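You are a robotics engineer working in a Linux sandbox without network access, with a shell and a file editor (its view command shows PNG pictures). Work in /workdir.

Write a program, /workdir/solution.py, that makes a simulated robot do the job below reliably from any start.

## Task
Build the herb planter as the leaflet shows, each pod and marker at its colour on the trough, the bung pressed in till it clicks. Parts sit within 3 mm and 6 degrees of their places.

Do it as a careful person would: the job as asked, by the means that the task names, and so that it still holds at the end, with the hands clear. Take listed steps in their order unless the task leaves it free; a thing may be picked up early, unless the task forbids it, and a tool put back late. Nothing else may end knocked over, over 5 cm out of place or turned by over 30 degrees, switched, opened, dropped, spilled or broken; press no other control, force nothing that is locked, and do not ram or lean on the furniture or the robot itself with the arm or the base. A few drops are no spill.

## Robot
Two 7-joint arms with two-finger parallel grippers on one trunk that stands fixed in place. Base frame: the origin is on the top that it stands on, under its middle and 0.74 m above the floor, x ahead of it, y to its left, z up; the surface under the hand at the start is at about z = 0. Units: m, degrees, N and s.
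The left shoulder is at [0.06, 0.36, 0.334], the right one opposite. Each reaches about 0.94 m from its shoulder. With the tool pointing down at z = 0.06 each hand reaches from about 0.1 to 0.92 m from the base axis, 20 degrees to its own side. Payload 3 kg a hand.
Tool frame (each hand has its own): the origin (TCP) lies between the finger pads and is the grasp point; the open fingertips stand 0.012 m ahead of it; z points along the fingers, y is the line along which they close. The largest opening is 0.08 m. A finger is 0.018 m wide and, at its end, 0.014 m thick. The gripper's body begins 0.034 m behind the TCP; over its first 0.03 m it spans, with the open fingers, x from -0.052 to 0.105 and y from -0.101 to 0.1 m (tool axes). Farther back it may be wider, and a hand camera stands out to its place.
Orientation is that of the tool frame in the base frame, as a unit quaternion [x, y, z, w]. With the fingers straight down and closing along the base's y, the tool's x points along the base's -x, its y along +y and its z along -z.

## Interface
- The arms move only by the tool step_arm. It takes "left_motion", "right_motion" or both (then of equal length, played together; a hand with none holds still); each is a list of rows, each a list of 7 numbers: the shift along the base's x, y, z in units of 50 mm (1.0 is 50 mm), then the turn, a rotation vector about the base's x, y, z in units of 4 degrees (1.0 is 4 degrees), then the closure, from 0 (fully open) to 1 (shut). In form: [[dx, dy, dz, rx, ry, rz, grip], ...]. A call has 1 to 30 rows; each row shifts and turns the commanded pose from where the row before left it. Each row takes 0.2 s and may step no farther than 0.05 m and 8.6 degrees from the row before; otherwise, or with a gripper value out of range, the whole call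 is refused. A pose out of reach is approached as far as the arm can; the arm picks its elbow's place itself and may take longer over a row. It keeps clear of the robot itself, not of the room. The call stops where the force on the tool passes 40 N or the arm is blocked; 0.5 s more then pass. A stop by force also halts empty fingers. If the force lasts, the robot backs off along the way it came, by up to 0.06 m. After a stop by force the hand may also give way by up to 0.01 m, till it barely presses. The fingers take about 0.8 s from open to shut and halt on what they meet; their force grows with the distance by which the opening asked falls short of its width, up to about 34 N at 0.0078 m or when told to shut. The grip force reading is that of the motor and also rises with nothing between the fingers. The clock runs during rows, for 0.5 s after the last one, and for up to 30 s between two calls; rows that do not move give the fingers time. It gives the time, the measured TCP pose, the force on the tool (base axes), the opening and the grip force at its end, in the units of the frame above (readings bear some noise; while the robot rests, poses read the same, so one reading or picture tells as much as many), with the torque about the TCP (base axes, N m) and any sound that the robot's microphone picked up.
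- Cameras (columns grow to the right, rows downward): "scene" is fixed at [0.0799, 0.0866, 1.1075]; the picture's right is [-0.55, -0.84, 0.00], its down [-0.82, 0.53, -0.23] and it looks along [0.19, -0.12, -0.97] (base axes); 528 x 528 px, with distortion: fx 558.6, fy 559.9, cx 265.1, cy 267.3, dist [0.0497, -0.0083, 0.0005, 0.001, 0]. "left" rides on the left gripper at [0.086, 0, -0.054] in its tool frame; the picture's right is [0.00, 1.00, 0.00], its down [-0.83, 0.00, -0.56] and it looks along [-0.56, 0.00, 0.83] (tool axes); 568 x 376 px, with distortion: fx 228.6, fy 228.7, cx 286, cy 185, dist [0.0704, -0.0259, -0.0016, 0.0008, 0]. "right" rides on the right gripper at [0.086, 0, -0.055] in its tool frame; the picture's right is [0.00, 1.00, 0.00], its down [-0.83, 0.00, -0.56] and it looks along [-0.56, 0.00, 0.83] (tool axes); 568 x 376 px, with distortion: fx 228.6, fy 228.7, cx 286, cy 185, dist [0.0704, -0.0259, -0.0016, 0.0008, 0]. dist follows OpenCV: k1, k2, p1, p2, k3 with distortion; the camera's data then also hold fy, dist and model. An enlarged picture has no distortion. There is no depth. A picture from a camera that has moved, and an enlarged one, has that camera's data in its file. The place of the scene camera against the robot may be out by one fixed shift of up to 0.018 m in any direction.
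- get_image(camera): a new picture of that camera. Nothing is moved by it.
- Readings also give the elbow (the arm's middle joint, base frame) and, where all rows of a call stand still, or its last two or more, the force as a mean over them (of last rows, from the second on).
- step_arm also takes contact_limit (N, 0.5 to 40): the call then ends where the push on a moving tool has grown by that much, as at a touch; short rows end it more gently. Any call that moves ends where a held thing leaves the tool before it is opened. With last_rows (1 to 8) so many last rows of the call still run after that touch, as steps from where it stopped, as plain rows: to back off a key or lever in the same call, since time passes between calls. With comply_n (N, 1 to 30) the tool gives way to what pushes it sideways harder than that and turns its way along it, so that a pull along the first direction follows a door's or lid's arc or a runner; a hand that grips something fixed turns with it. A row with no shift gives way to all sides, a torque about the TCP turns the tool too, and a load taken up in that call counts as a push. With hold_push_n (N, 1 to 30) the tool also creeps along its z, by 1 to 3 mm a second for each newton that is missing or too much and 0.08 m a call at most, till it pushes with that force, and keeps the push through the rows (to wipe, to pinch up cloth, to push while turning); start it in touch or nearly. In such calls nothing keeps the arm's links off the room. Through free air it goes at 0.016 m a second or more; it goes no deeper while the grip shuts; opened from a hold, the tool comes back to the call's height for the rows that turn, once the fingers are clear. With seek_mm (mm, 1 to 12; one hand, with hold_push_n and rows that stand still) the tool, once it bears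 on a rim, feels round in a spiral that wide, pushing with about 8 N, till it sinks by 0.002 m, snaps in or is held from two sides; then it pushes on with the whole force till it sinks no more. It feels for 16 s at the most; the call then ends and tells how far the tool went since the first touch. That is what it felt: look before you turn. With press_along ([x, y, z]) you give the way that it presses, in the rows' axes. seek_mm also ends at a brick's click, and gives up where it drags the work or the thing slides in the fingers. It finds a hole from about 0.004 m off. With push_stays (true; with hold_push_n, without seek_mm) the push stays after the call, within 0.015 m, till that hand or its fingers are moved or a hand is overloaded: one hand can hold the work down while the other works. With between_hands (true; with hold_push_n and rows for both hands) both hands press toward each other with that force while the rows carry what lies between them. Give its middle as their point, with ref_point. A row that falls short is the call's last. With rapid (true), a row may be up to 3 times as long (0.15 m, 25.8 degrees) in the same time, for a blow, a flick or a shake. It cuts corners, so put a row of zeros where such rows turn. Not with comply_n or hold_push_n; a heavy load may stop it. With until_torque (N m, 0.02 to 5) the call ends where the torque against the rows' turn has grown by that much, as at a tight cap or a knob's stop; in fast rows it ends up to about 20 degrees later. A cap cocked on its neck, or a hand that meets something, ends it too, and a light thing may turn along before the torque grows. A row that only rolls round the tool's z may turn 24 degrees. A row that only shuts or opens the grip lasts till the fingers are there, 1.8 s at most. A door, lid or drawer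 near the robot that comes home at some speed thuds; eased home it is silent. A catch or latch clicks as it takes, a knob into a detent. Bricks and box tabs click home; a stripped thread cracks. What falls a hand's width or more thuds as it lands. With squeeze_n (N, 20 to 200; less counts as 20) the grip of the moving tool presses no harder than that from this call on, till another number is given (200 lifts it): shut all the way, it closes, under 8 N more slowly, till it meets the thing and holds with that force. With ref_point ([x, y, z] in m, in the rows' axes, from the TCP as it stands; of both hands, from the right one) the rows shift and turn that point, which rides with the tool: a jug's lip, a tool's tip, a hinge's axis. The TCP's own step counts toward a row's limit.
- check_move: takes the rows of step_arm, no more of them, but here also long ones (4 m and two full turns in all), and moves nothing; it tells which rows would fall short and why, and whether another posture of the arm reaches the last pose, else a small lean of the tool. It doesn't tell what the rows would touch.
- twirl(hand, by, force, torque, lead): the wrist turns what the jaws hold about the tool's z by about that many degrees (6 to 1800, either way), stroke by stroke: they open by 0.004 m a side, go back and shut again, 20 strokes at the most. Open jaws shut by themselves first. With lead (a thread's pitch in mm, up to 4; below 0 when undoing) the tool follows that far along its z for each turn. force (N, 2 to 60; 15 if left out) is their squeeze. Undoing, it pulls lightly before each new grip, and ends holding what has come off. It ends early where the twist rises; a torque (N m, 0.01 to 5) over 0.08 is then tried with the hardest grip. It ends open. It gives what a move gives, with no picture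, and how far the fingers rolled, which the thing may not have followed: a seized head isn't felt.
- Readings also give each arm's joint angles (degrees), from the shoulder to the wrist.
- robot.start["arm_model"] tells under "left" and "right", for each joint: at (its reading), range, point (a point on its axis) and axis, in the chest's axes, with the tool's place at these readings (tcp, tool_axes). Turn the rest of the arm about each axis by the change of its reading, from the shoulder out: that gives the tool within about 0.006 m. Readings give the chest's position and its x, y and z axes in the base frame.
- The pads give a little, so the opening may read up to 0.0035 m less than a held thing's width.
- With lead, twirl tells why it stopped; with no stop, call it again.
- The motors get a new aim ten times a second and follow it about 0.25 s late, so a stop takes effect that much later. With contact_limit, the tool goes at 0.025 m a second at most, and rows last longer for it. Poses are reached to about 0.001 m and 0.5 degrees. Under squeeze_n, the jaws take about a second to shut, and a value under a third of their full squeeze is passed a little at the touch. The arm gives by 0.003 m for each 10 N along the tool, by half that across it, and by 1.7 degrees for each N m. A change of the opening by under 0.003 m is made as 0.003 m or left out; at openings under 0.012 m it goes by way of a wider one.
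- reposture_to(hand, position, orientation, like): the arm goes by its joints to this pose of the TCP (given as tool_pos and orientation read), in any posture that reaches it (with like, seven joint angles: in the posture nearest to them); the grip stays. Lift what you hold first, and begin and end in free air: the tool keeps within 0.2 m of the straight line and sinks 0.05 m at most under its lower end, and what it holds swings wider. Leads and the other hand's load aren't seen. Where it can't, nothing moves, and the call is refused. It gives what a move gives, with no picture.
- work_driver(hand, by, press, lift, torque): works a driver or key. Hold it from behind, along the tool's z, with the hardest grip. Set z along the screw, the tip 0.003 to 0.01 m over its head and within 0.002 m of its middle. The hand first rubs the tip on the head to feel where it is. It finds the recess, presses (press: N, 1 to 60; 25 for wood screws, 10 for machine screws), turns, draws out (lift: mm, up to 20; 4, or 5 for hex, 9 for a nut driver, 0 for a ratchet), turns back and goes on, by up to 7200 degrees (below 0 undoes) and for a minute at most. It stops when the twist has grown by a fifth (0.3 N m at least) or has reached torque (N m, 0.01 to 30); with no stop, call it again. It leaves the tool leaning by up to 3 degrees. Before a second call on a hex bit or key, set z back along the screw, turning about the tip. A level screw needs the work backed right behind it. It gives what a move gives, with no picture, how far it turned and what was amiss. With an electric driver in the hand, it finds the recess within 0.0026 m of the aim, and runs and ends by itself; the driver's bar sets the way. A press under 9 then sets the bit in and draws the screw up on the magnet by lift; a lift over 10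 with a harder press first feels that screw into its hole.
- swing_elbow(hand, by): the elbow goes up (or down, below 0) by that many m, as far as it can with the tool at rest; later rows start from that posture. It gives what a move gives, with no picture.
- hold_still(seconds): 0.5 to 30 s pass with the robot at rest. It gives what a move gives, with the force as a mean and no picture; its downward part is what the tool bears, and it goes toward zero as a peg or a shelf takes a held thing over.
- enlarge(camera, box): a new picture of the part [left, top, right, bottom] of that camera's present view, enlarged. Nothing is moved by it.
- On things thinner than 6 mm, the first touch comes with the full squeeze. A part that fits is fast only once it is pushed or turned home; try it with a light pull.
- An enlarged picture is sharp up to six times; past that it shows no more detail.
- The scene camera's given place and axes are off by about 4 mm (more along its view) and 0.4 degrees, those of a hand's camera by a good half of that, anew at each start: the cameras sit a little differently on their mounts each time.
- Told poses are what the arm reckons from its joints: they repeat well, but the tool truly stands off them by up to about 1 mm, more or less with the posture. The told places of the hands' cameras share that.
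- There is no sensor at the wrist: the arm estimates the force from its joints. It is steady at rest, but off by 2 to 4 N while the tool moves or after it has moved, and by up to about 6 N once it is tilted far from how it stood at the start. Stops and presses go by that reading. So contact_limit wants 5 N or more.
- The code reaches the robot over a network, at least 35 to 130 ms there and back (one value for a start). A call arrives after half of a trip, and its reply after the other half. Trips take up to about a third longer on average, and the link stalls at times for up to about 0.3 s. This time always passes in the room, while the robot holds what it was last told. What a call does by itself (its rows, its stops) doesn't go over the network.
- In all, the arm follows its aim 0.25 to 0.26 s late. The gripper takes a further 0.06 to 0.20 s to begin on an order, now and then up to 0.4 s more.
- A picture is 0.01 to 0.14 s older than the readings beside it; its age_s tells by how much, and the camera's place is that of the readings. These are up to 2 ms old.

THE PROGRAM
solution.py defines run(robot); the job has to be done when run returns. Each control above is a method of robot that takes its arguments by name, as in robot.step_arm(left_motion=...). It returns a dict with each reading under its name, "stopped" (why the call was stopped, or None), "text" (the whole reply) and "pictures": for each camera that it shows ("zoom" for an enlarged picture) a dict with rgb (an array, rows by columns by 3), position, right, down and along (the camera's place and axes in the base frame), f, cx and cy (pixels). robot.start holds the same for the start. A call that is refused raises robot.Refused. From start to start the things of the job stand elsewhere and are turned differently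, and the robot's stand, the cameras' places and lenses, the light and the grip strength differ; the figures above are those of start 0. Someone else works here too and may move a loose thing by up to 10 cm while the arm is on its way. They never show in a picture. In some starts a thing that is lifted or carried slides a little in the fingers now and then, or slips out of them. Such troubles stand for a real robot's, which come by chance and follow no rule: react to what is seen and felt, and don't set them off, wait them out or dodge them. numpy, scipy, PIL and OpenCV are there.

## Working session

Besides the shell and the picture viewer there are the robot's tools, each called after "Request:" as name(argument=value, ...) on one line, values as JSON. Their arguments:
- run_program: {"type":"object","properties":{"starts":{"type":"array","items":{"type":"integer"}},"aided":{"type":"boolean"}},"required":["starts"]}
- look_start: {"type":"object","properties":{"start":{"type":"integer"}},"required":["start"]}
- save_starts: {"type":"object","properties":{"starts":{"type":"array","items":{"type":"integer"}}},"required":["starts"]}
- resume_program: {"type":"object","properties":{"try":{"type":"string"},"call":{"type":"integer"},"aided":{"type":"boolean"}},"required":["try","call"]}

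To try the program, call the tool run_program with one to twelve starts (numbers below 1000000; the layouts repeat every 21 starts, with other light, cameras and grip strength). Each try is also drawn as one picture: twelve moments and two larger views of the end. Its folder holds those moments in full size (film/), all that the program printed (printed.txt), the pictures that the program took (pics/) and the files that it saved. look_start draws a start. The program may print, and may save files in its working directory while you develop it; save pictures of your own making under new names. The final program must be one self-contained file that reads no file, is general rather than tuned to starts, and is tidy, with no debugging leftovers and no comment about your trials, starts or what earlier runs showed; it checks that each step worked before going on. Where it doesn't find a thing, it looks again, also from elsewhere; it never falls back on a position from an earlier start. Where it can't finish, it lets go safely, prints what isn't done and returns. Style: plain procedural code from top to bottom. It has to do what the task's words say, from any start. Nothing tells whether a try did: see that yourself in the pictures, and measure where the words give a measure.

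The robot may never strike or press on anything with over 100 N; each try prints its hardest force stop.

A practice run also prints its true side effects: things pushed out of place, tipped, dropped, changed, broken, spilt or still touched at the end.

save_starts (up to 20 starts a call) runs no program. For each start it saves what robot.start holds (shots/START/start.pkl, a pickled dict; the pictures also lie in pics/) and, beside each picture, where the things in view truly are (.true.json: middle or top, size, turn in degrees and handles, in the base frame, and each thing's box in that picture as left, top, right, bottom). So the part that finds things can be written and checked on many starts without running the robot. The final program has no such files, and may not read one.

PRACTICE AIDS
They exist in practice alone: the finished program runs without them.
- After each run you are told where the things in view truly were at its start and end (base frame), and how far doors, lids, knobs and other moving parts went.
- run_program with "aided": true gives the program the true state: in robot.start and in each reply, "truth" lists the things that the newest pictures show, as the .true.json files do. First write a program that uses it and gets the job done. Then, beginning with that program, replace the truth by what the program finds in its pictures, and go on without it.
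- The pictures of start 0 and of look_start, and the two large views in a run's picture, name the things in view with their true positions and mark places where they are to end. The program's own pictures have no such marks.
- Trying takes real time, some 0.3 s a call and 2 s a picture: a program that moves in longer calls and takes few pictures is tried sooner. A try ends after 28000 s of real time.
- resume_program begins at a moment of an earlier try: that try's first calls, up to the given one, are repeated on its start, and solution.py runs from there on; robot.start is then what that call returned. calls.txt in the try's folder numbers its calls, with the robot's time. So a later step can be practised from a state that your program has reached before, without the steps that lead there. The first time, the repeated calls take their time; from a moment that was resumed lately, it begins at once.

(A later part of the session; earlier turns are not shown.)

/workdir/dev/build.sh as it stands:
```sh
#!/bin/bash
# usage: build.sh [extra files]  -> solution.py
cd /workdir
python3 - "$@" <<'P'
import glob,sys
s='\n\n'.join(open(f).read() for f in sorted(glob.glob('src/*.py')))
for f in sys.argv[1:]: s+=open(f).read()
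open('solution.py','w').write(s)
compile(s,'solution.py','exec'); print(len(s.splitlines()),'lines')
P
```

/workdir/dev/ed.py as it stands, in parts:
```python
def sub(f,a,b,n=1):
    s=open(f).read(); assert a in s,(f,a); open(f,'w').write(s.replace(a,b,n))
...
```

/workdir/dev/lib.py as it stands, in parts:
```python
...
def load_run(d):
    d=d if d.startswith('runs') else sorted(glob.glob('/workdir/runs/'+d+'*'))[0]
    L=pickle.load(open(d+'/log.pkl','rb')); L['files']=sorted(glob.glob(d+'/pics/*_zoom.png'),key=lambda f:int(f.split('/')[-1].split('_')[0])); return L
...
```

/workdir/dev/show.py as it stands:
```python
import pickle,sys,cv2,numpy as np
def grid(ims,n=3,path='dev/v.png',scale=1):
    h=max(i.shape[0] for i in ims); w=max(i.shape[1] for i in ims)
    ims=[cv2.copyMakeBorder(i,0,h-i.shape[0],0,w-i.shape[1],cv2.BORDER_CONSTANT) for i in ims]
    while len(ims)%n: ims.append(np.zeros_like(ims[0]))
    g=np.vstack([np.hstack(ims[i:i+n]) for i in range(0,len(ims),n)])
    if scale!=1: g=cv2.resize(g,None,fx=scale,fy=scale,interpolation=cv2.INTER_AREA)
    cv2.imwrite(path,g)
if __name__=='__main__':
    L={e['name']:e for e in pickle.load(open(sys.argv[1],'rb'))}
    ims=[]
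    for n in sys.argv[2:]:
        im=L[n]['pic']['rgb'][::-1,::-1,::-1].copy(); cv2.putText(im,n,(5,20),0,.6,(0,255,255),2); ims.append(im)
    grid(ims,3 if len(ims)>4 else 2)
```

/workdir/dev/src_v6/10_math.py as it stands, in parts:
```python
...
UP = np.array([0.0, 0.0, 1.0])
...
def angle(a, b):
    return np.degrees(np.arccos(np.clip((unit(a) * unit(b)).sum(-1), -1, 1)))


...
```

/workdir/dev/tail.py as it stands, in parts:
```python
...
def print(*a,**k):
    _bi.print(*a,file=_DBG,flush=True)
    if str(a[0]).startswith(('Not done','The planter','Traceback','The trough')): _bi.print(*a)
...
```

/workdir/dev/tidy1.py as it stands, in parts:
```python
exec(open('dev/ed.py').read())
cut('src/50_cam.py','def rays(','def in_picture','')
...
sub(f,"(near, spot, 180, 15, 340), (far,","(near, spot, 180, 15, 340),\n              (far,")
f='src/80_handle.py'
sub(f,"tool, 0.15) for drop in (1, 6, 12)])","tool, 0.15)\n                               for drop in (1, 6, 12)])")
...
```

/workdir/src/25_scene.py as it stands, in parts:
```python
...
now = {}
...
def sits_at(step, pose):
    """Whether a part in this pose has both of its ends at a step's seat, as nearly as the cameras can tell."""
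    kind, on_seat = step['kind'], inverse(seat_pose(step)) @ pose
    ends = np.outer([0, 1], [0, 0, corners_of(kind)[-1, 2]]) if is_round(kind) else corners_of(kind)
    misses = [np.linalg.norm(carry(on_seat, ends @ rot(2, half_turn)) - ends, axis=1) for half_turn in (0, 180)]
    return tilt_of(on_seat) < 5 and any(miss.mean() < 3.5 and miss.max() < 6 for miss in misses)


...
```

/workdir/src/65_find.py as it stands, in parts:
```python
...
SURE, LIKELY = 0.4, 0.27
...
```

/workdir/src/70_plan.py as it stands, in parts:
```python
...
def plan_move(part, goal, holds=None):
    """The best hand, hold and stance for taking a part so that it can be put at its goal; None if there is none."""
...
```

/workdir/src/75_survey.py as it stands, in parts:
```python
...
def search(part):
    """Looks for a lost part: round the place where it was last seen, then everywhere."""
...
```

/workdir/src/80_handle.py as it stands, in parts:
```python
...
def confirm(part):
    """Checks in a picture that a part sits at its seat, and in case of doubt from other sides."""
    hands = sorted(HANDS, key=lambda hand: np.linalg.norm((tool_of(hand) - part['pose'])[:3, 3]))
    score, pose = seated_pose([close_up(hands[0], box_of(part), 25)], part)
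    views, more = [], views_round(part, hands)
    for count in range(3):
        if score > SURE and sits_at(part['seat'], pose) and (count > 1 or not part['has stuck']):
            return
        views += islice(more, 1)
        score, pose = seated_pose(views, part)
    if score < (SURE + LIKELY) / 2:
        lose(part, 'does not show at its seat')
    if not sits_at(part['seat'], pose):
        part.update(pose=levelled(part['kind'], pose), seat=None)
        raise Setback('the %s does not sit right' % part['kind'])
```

View /workdir/dev/v.png

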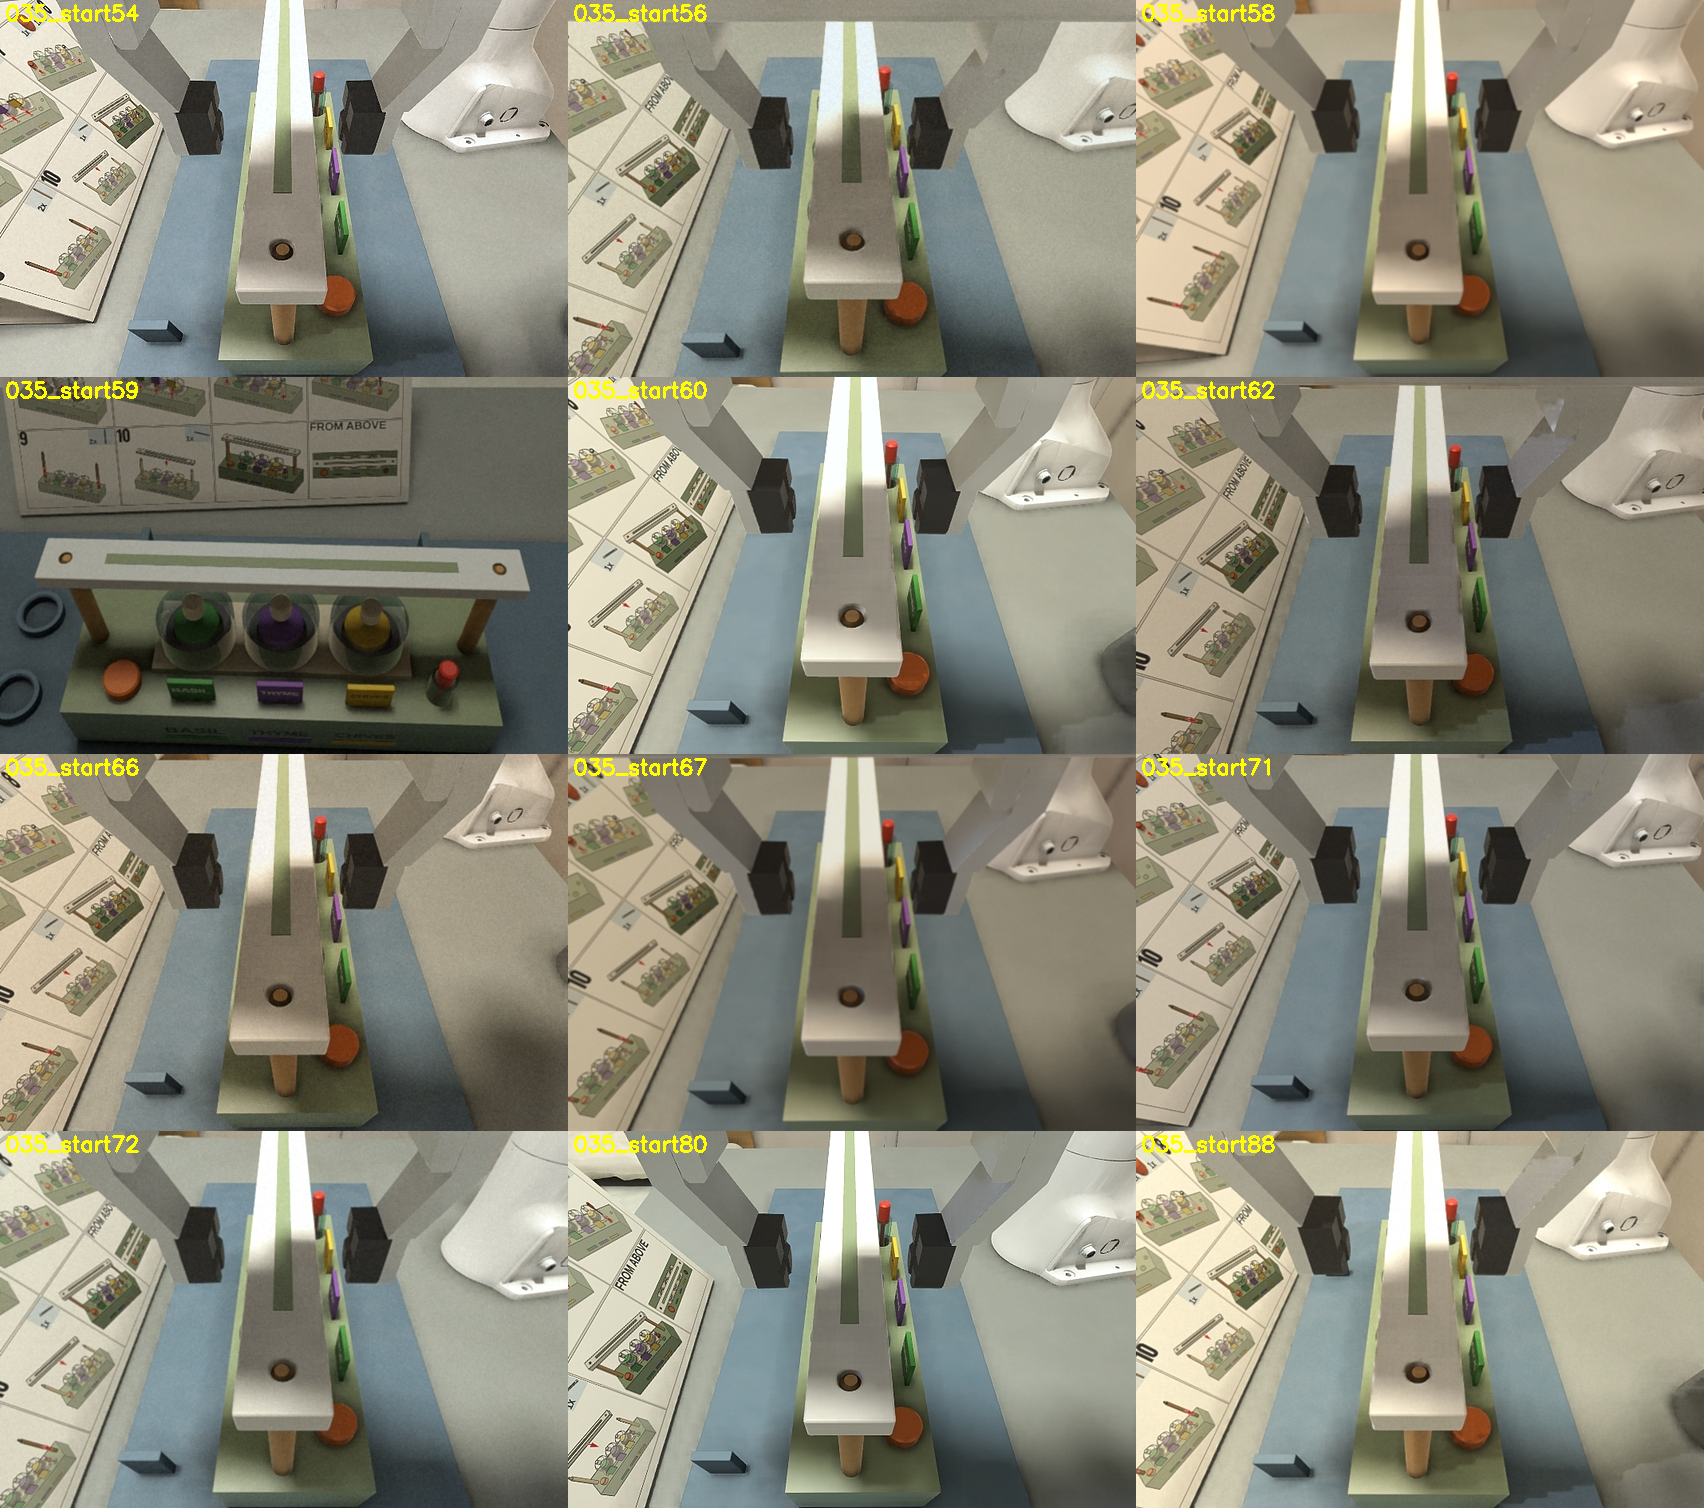

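```bash
cd /workdir; awk '/== bar/{p=1} p' runs/035_start66/debug.txt | cut -c1-170; echo; awk '/== bung/{p=1} /== tube/{p=0} p' runs/035_start67/debug.txt | cut -c1-210; echo; grep -h -A14 "== bar" runs/035_start5[46]/debug.txt runs/035_start7[12]/debug.txt | grep "sink\|confirm\|push" | cut -c1-150
```

```text
[ 954 160] == bar: left cost 5 lean 0 yaw 91 at [479.   4.  50.   0. -89.]  (0s)
[ 959 161]    refit 0.65 (was 0.80) [ 0.14 -0.81 -0.08] tilt 0.0 free 0.65/0.3
[ 964 162]    refit 0.60 (was 0.80) [ 0.   -0.21 -0.19] tilt 0.1 free 0.60/0.2
[ 975 162]    held 31.8 [ 0.31 -0.07  0.4  -0.   -0.22 -0.03]
[ 979 162]    trough 0.00 [0. 0. 0. 0.]
[ 979 163]    trough 0.73 [-0.18  0.7  -0.02 -0.  ]
[ 980 164]    in hand 0.32 bottom [-0.18  0.25  0.07] top [-0.18  0.25  0.07] turn [-0.01 -0.01  0.18] 
[ 983 165]    in hand 0.32 bottom [-0.2   0.08 -0.04] top [-0.18  0.08 -0.04] turn [ 0.04 -0.08 -0.08] 
[ 988 165]    sink left -0.1 F [-0.7 -0.6  2.3] off [ 0.28 -0.5 ] at [  0.63   8.   177.09] open 31.8
[ 992 166]    trough 0.70 [ 0.11 -0.05 -0.03 -0.05]
[ 992 166]    confirm 0.48 [-0.59 -0.46  3.27  0.36 -1.52 -0.  ] OFF
[ 997 167]    trough 0.57 [-0.27 -0.82 -0.09  0.11]
[ 997 167]    confirm 0.72 [-0.97  0.21  4.67 -0.19 -1.54  0.41] OFF
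[1001 168]    trough 0.70 [-0.01  0.4  -0.52 -0.07]
[1001 168]    confirm 0.76 [-1.52 -0.37  5.54  0.05 -2.29 -0.03] OFF
[1008 169]    trough 0.68 [-0.    0.1  -0.14  0.02]
[1008 169]    confirm 0.78 [-1.49 -0.42  5.76  0.12 -2.25 -0.06] OFF
Setback: the bar does not sit right.
[1008 169] == bar: left cost 5 lean 2 yaw 91 at [368.   3. 182.   2. -89.]  (0s)
[1014 170]    refit 0.50 (was 0.80) [ 0.31  0.51 -0.39] tilt 0.1 free 0.50/2.3
[1017 171]    refit 0.51 (was 0.80) [ 0.05 -0.23 -0.62] tilt 0.1 free 0.51/2.1
[1026 171]    held 31.5 [ 0.04  0.24 -0.4  -0.15  0.19  0.13]
[1029 171]    trough 0.00 [0. 0. 0. 0.]
[1029 172]    trough 0.70 [ 0.47  0.18  0.69 -0.03]
[1031 173]    in hand 0.25 bottom [-0.11  0.78  1.26] top [-0.11  0.8   1.26] turn [ 0.1   0.   -0.33] 
[1034 174]    in hand 0.27 bottom [-0.45 -0.27 -0.02] top [-0.4  -0.27 -0.02] turn [-0.01 -0.25  0.26] 
[1035 175]    in hand 0.25 bottom [ 0.06 -0.02 -0.03] top [ 0.05 -0.02 -0.03] turn [0.01 0.03 0.03] 
[1040 175]    sink left 1.4 F [-2.  -0.7  5.1] off [0.26 0.14] at [ -0.23   8.29 176.59] open 31.5
[1044 176]    trough 0.69 [-0.24  0.12  0.08 -0.02]
[1044 176]    confirm 0.55 [ 0.71  0.57 -0.91 -0.17 -0.11 -0.  ] 
The planter is built.
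cpu 184

[ 724 120] == bung: left cost 71 lean 30 yaw 73 at [ 117. -250.   22.  180.  148.] STAGE (38s)
[ 760 121]    refit 0.40 (was 0.48) [ 2.12 -1.9  -1.15] tilt 180.0 free 0.40/179.2
[ 765 121]      stopped: None {'left hand out of reach, approached as far as the arm can': "row 12 (row 12: the arm would meet the robot's body; short by 0.004 m and 0.0 degrees)"}
Setback: the left hand was held up on its way down.
[ 767 121] == bung: left cost 71 lean 30 yaw 36 at [ 119. -252.   21.  180.  171.] STAGE (32s)
[ 801 122]    refit 0.40 (was 0.48) [-0.58 -0.12  0.6 ] tilt 180.0 free 0.40/179.5
[ 805 122]      stopped: None {'left hand out of reach, approached as far as the arm can': "row 10 (row 10: the arm would meet the robot's body; short by 0.004 m and 0.0 degrees)"}
Setback: the left hand was held up on its way down.
[ 806 122] == bung: left cost 98 lean 30 yaw 81 at [ 118. -252.   21.  180.   81.] STAGE (34s)
[ 843 123]    refit 0.41 (was 0.48) [ 0.65  0.26 -0.07] tilt 180.0 free 0.41/179.2
[ 848 124]    refit 0.41 (was 0.48) [-0.16 -0.71 -0.82] tilt 180.0 free 0.41/179.8
Setback: the fingers did not close on the bung.
[ 860 124] == bung: left cost 99 lean 30 yaw 33 at [ 119. -252.   20.  180.  108.] STAGE (31s)
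[ 893 124]    reposture False [ 40.  33.  41. 121.  19.  24. -89.] [ 36.  29.  40. 128. -60.   4.  28.]
[ 895 124]    reposture False [ 40.  33.  41. 121.  19.  24. -89.] [ 38.  31.  40. 125. -21.  14. -30.]
[ 897 124]    reposture False [ 40.  33.  41. 121.  19.  24. -89.] [ 40.  32.  41. 123.  -1.  19. -59.]
[ 898 124]    reposture False [ 40.  33.  41. 121.  19.  24. -89.] [ 39.  33.  42. 122.   7.  22. -73.]
[ 899 124]    reposture False [ 40.  33.  41. 121.  19.  24. -89.] [ 40.  33.  41. 122.  14.  23. -82.]
[ 901 124]    glide [ 123.29 -249.15  125.97]
[ 901 125]    refit 0.41 (was 0.48) [-0.31  1.02  0.93] tilt 180.0 free 0.41/179.4
[ 905 125]      stopped: None {'left hand out of reach, approached as far as the arm can': "row 11 (row 11: the arm would meet the robot's body; short by 0.004 m and 0.0 degrees)"}
Setback: the left hand was held up on its way down.
[ 907 125] == bung: right cost 74 lean 60 yaw -105 at [ 118. -251.   21.  180.   75.] STAGE (35s)
[ 954 126]    refit 0.47 (was 0.48) [-0.78  2.16  1.06] tilt 178.3 free 0.47/178.3
[ 959 127]    refit 0.48 (was 0.48) [ 0.08  0.2  -1.25] tilt 180.0 free 0.48/178.8
[ 969 127]    held 19.4 [ 0.09 -0.03 -0.44  0.02  0.24 -0.19]
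[ 969 127]    reposture False [-32.  -9.  46. 140.  -7.  87. -31.] [-27.  12.  92. 164. -15.  78.   9.]
[ 978 128]    in hand 0.46 bottom [-0.35 -0.34 -0.11] top [-0.35 -0.41 -0.11] turn [ 0.13 -0.01  0.14] 
[ 984 129]    in hand 0.35 bottom [-0.13 -0.2   0.1 ] top [-0.18 -0.14  0.01] turn [-0.07 -0.29 -0.18] 
[ 988 129]    sink left -0.9 F [-0.5 -0.4  4.3] off [ 0.15 -0.23] at [290.43  38.62  24.14] open 19.4
[ 992 129] == bung: right cost 29 lean 37 yaw -90 at [ 346. -371.   24.   90. -180.]  (2s)
[1001 130]    refit 0.41 (was 0.48) [ 0.86  1.86 -0.52] tilt 86.4 free 0.40/86.4
[1006 131]    refit 0.43 (was 0.48) [-0.07 -0.13  0.  ] tilt 86.9 free 0.43/86.9
[1016 131]    held 26.5 [ 0.34 -0.    0.    0.01 -0.11 -0.22]
[1025 131]    trough 0.00 [0. 0. 0. 0.]
[1025 132]    trough 0.36 [-2.75 -2.69  1.28  0.49]
[1027 133]    in hand 0.34 bottom [-0.05 -0.47  0.67] top [-0.19 -0.43  0.85] turn [ 0.08  0.62 -0.08] 
[1032 134]    in hand 0.39 bottom [-0.51  0.03  0.24] top [-0.42 -0.01  0.13] turn [-0.07 -0.41  0.1 ] 
[1035 134]      stopped: stopped in row 10 (right hand): touch 
[1035 134]    sink left 8.3 F [-0.6  1.3  2.1] off [-0.2   0.25] at [-121.23  -30.18   72.3 ] open 26.5
[1036 134]    push moved [ 0.   0.  -0.1] F [-2.  -1.5 12.1]
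[1038 134]      stopped: stopped in row 5 (right hand): touch 
[1038 134]    sink left 8.3 F [-1.   0.4  3.3] off [0. 0.] at [-121.23  -30.18   72.3 ] open 26.5
[1046 134]      stopped: stopped in row 3 (right hand): it sank and bears again, or is held from two sides {'the right tool went since the first touch': [0.0004, -0.0016, -0.0036]}
[1046 134]    push moved [ 0.5 -1.3 -3.6] F [-3.   1.7  1.2]
[1047 134]      stopped: stopped in row 5 (right hand): touch 
[1047 134]    sink left 4.7 F [-2.7  1.7  0.9] off [0. 0.] at [-119.63  -29.86   68.76] open 26.5
[1065 134]      stopped: stopped in row 16 (right hand): touch 
[1065 134]    sink left 3.4 F [1.  0.6 1.7] off [0.06 0.63] at  open 0.0
[1069 134]      stopped: stopped in row 16 (right hand): touch {'heard': 'snap'}
[1069 134]    push moved [-0.1 -0.6 -3.8] F [0.5 1.6 1.5]

[1030 154]    sink left -1.0 F [ 0.2  0.9 -2. ] off [-0.16  0.64] at [ -0.61   7.87 175.25] open 31.5
[1033 155]    confirm 0.58 [ 0.7   0.14 -0.86 -0.08 -0.12 -0.14] 
[1058 173]    sink left -1.1 F [ 1.  -0.9  0.2] off [0.  0.4] at [ -0.37   8.12 175.22] open 31.6
[1061 174]    confirm 0.53 [ 0.67 -0.39 -0.73  0.23 -0.3  -0.02] 
[1058 168]    sink left -1.3 F [ 0.5 -1.7  1.1] off [-0.32  0.27] at [ -0.27   7.61 174.77] open 31.5
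[1061 169]    confirm 0.57 [ 0.87  0.   -0.96  0.11 -0.1   0.01] 
[ 994 157]    sink left -1.2 F [ 0.1 -0.8 -1.5] off [-0.08  0.59] at [ -0.57   7.93 175.03] open 31.4
[ 997 158]    confirm 0.51 [ 0.89 -0.34 -0.71  0.09 -0.22  0.02] 
```

```bash
cd /workdir; cat > dev/s8.py <<'P'
exec(open('/workdir/dev/lib.py').read())
import re
L=load_run(sys.argv[1]); h=sys.argv[2]; a,b=map(float,sys.argv[3:5])
for n,t,_ in L['events']:
    T=float(re.search(r't: (.*)',t).group(1))
    if a<=T<=b:
        g=lambda k:np.array(eval(re.search(h+'_'+k+r': (.*)',t).group(1)))
        print('%.1f'%T,n,g('tool_pos')*1000,'F',g('contact_force'),'open',g('opening')*1000,g('gripper_force'),[l[:150] for l in t.splitlines() if 'stop' in l or 'reach' in l or 'heard' in l])
P
python3 dev/s8.py 035_start67 left 846 861; grep -n -B4 -A6 "did not close\|has slipped" runs/035_start71/debug.txt | cut -c1-170
```

```text
848.7 123 [ 119.3 -242.7   48.3] F [-0.4 -0.7 -1. ] open 31.3 0.0 []
851.8 124 [ 119.  -243.6   23.2] F [-0.8 -1.   0.9] open 31.3 0.0 []
853.9 124 [ 118.9 -243.6   23.3] F [-1.  -1.1  1. ] open 26.4 17.2 []
855.9 124 [ 119.  -243.6   23.2] F [-1.1 -1.   0.9] open 26.200000000000003 33.0 []
857.7 124 [ 119.  -243.6   23.2] F [-1.1 -0.9  0.9] open 36.2 0.0 []
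860.3 124 [ 119.3 -242.8  113.5] F [-0.4 -0.1 -0.1] open 36.2 0.1 []
31-[ 165  30]    confirm 0.51 [-0.47  0.01  0.01  0.1   0.17 -0.  ] 
32-[ 165  30] == basket: right cost 10 lean 0 yaw 130 at [ 377. -298.   11.    0. -155.]  (1s)
33-[ 172  31]    refit 0.45 (was 0.50) [ 0.2  -0.52  0.13] tilt 0.0 free 0.45/0.8
34-[ 177  32]    refit 0.49 (was 0.50) [-0.54  0.63  0.68] tilt 0.0 free 0.49/0.4
35:Setback: the fingers did not close on the basket.
36-[ 188  32] == basket: right cost 10 lean 0 yaw 75 at [ 376. -298.   12.    0.  105.]  (1s)
37-[ 194  33]    refit 0.03 (was 0.50) [-4.6  -9.98 -1.87] tilt 0.0 free 0.02/3.3
38-Setback: the basket is not where it was.
39-[ 194  33] search basket [ 376.49 -298.09   12.03]
40-[ 211  39]   examine basket [ 447. -363.   10.    0.  147.] 0.55 -> (array([ 447., -362.,   11.,    0.,   -8.]), '0.48')
41-[ 211  39]   found (array([ 446.77, -362.33,   11.38,    0.03,   -8.13]), '0.48')
--
176-[ 725 122]    refit 0.52 (was 0.47) [-1.24 -0.13  0.14] tilt 90.4 free 0.52/89.8
177-[ 730 123]    refit 0.54 (was 0.47) [-0.11 -0.06  0.26] tilt 90.4 free 0.54/89.8
178-[ 741 123]    held 26.5 [ 0.14  0.04 -0.38  0.21 -0.09 -0.14]
179-[ 743 123]      stopped: stopped (left hand): the held thing left the tool {'stopped (left hand)': 'the held thing left the tool; the commanded pose is now the measur
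180:Setback: the bung has slipped out of the fingers.
181-[ 747 123] search bung [ 235.69 -239.24  111.78]
182-[ 774 129]   examine bung [ 249. -240.   11.    0.  -97.] 0.39 -> (array([ 248., -240.,   12.,    0., -121.]), '0.48')
183-[ 774 129]   found (array([ 247.86, -240.1 ,   11.53,    0.03, -121.12]), '0.48')
184-[ 774 129] == bung: left cost 10 lean 0 yaw -1 at [ 248. -240.   12.    0. -121.]  (1s)
185-[ 793 130]    refit 0.51 (was 0.48) [ 0.7  -0.82  2.23] tilt 0.0 free 0.50/0.4
186-[ 797 131]    refit 0.54 (was 0.48) [-0.96  0.13 -1.64] tilt 0.0 free 0.54/0.5
```

```bash
cd /workdir; export OMP_NUM_THREADS=1 OPENBLAS_NUM_THREADS=1; python3 - <<'P'
exec(open('dev/ed.py').read())
f='src/80_handle.py'
sub(f,'''    """Checks in a picture that a part sits at its seat, and in case of doubt from other sides."""
''','''    """Checks in a picture that a part sits at its seat, and from other sides as well if there is doubt, if it has
    stuck before, or if it is the bar, whose far end does not show from where it was let go."""
''')
sub(f,"""    for count in range(3):
        if score > SURE and sits_at(part['seat'], pose) and (count > 1 or not part['has stuck']):
""","""    fewest = 2 if part['has stuck'] else 1 if part['kind'] == 'bar' else 0
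    for count in range(3):
        if score > SURE and sits_at(part['seat'], pose) and count >= fewest:
""")
P
cat > dev/p13.py <<'P'
exec(open('/workdir/dev/lib.py').read())
_sg=seat_goal
for d in sys.argv[1:]:
    L=load_run(d)
    for step,s,_ in L['saves']:
        if 'marker' not in step['kind']: continue
        now.clear(); now.update(pickle.loads(s))
        part=[p for p in now['parts'] if p['kind']==step['kind']][0]
        if part['seat'] or part['pose'] is None: continue
        out=[]
        for flip in (0,1):
            g=_sg(part,step); k=[int(g['costs'].argmax() if flip else g['costs'].argmin())]
            g['poses'],g['costs']=g['poses'][k],np.zeros(1); p=plan_move(part,g)
            out.append(p and '%s %.0f lean %.0f'%(p['hand'],p['cost'],angle(p['tool'][:3,2],-UP)))
        print(d,step['kind'],out,flush=True)
P
python3 dev/p13.py 034_start48 035_start60 035_start54 035_start67 033_start39 034_start49
```

```text
034_start48 green marker ['left 36 lean 15', 'right 25 lean 8']
034_start48 purple marker ['left 21 lean 0', 'left 30 lean 0']
034_start48 yellow marker [None, None]
034_start48 yellow marker ['right 47 lean 22', 'left 30 lean 22']
034_start48 yellow marker ['left 13 lean 0', 'left 16 lean 7']
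035_start60 green marker ['right 19 lean 8', 'right 21 lean 0']
035_start60 purple marker ['right 20 lean 0', 'right 32 lean 0']
035_start60 yellow marker [None, None]
035_start60 yellow marker ['left 32 lean 7', 'right 21 lean 23']
035_start54 green marker ['right 19 lean 8', 'right 22 lean 0']
035_start54 purple marker ['left 20 lean 0', 'left 30 lean 0']
035_start54 yellow marker ['left 32 lean 15', 'left 39 lean 15']
035_start67 green marker ['right 16 lean 7', 'right 21 lean 0']
035_start67 purple marker ['right 19 lean 0', 'right 30 lean 0']
035_start67 yellow marker ['right 40 lean 15', 'right 39 lean 15']
035_start67 yellow marker ['right 77 lean 15', 'right 49 lean 8']
035_start67 yellow marker ['left 15 lean 15', 'left 33 lean 7']
033_start39 green marker ['right 20 lean 8', 'right 21 lean 0']
033_start39 purple marker ['right 20 lean 0', 'right 32 lean 0']
033_start39 yellow marker [None, None]
033_start39 yellow marker ['left 32 lean 8', 'right 21 lean 22']
034_start49 green marker ['right 14 lean 8', 'right 21 lean 0']
034_start49 purple marker ['left 16 lean 0', 'left 26 lean 0']
034_start49 yellow marker ['right 25 lean 23', 'right 32 lean 15']
```

```bash
cd /workdir; cp -r src dev/src_v7; dev/build.sh; python3 dev/lint.py | grep -v "^\["; grep -n "print(\|open(\|import \|truth\|pickle" solution.py; echo; grep -n "^ *#" solution.py | cut -c1-150; md5sum solution.py
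```

```text
2318 lines
unused function run
over120 0 over130 0 (120, 1738)
2:from functools import lru_cache
3:from itertools import islice
5:import cv2
6:import numpy as np
7:from scipy.spatial.transform import Rotation
2148:        print('Setback: %s.' % setback)
2298:    print('Not done: %s.' % ', '.join(step['kind'] for step in left) if left else 'The planter is built.')
2317:        print('The trough or its labels could not be made out.')

10:# ---------------------------------------------------------------- small geometry
166:# ---------------------------------------------------------------- the kit
183:# Each kind of part as coloured pieces, standing upright on its own origin. A mark is drawn on a face.
231:# The mat, the stands of the lamp bar, the holders and what stands in them, in the frame of the trough as it is found.
242:# Where each kind belongs on the trough (the height of its bottom) and the height of the rim that it has to pass.
246:# The tilts at which each kind can come to rest.
299:# ---------------------------------------------------------------- what stands where
301:# What is known at the moment: the robot's last readings, the hands' state and the things' poses.
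304:# The robot's own fixed parts, the table, and the space below, beyond and above that travelling arms stay out of.
312:# Room left for the kit and the leaflet until they have been seen. The leaflet is always the last of the fixtures.
404:# ---------------------------------------------------------------- the arms' kinematics
487:# ---------------------------------------------------------------- keeping clear
489:# Balls (x, y, z, radius) that fill the links, in the frames of link_frames.
627:# ---------------------------------------------------------------- moving
800:# ---------------------------------------------------------------- taking pictures
890:# ---------------------------------------------------------------- colours
892:# Ranges of log(red / green), log(blue / green) and log brightness for each colour, and how soft their ends are.
964:# ---------------------------------------------------------------- fitting a part's outline to pictures
966:# Kinds of parts whose edges show also where the same colour lies on both sides.
1195:# ---------------------------------------------------------------- finding things
1467:# ---------------------------------------------------------------- choosing how to hold a part
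1469:# For each kind: the point between the pads, the width there, how far ahead of the TCP it lies, and a cost.
1748:# ---------------------------------------------------------------- looking round
1750:# The hand, the point that it looks at (in the mat's frame), and the bearing, slant and distance of its view.
1871:# ---------------------------------------------------------------- taking and placing
2209:# ---------------------------------------------------------------- the job
e6f53eb07356a59ee199c09e6db3e891  solution.py
```

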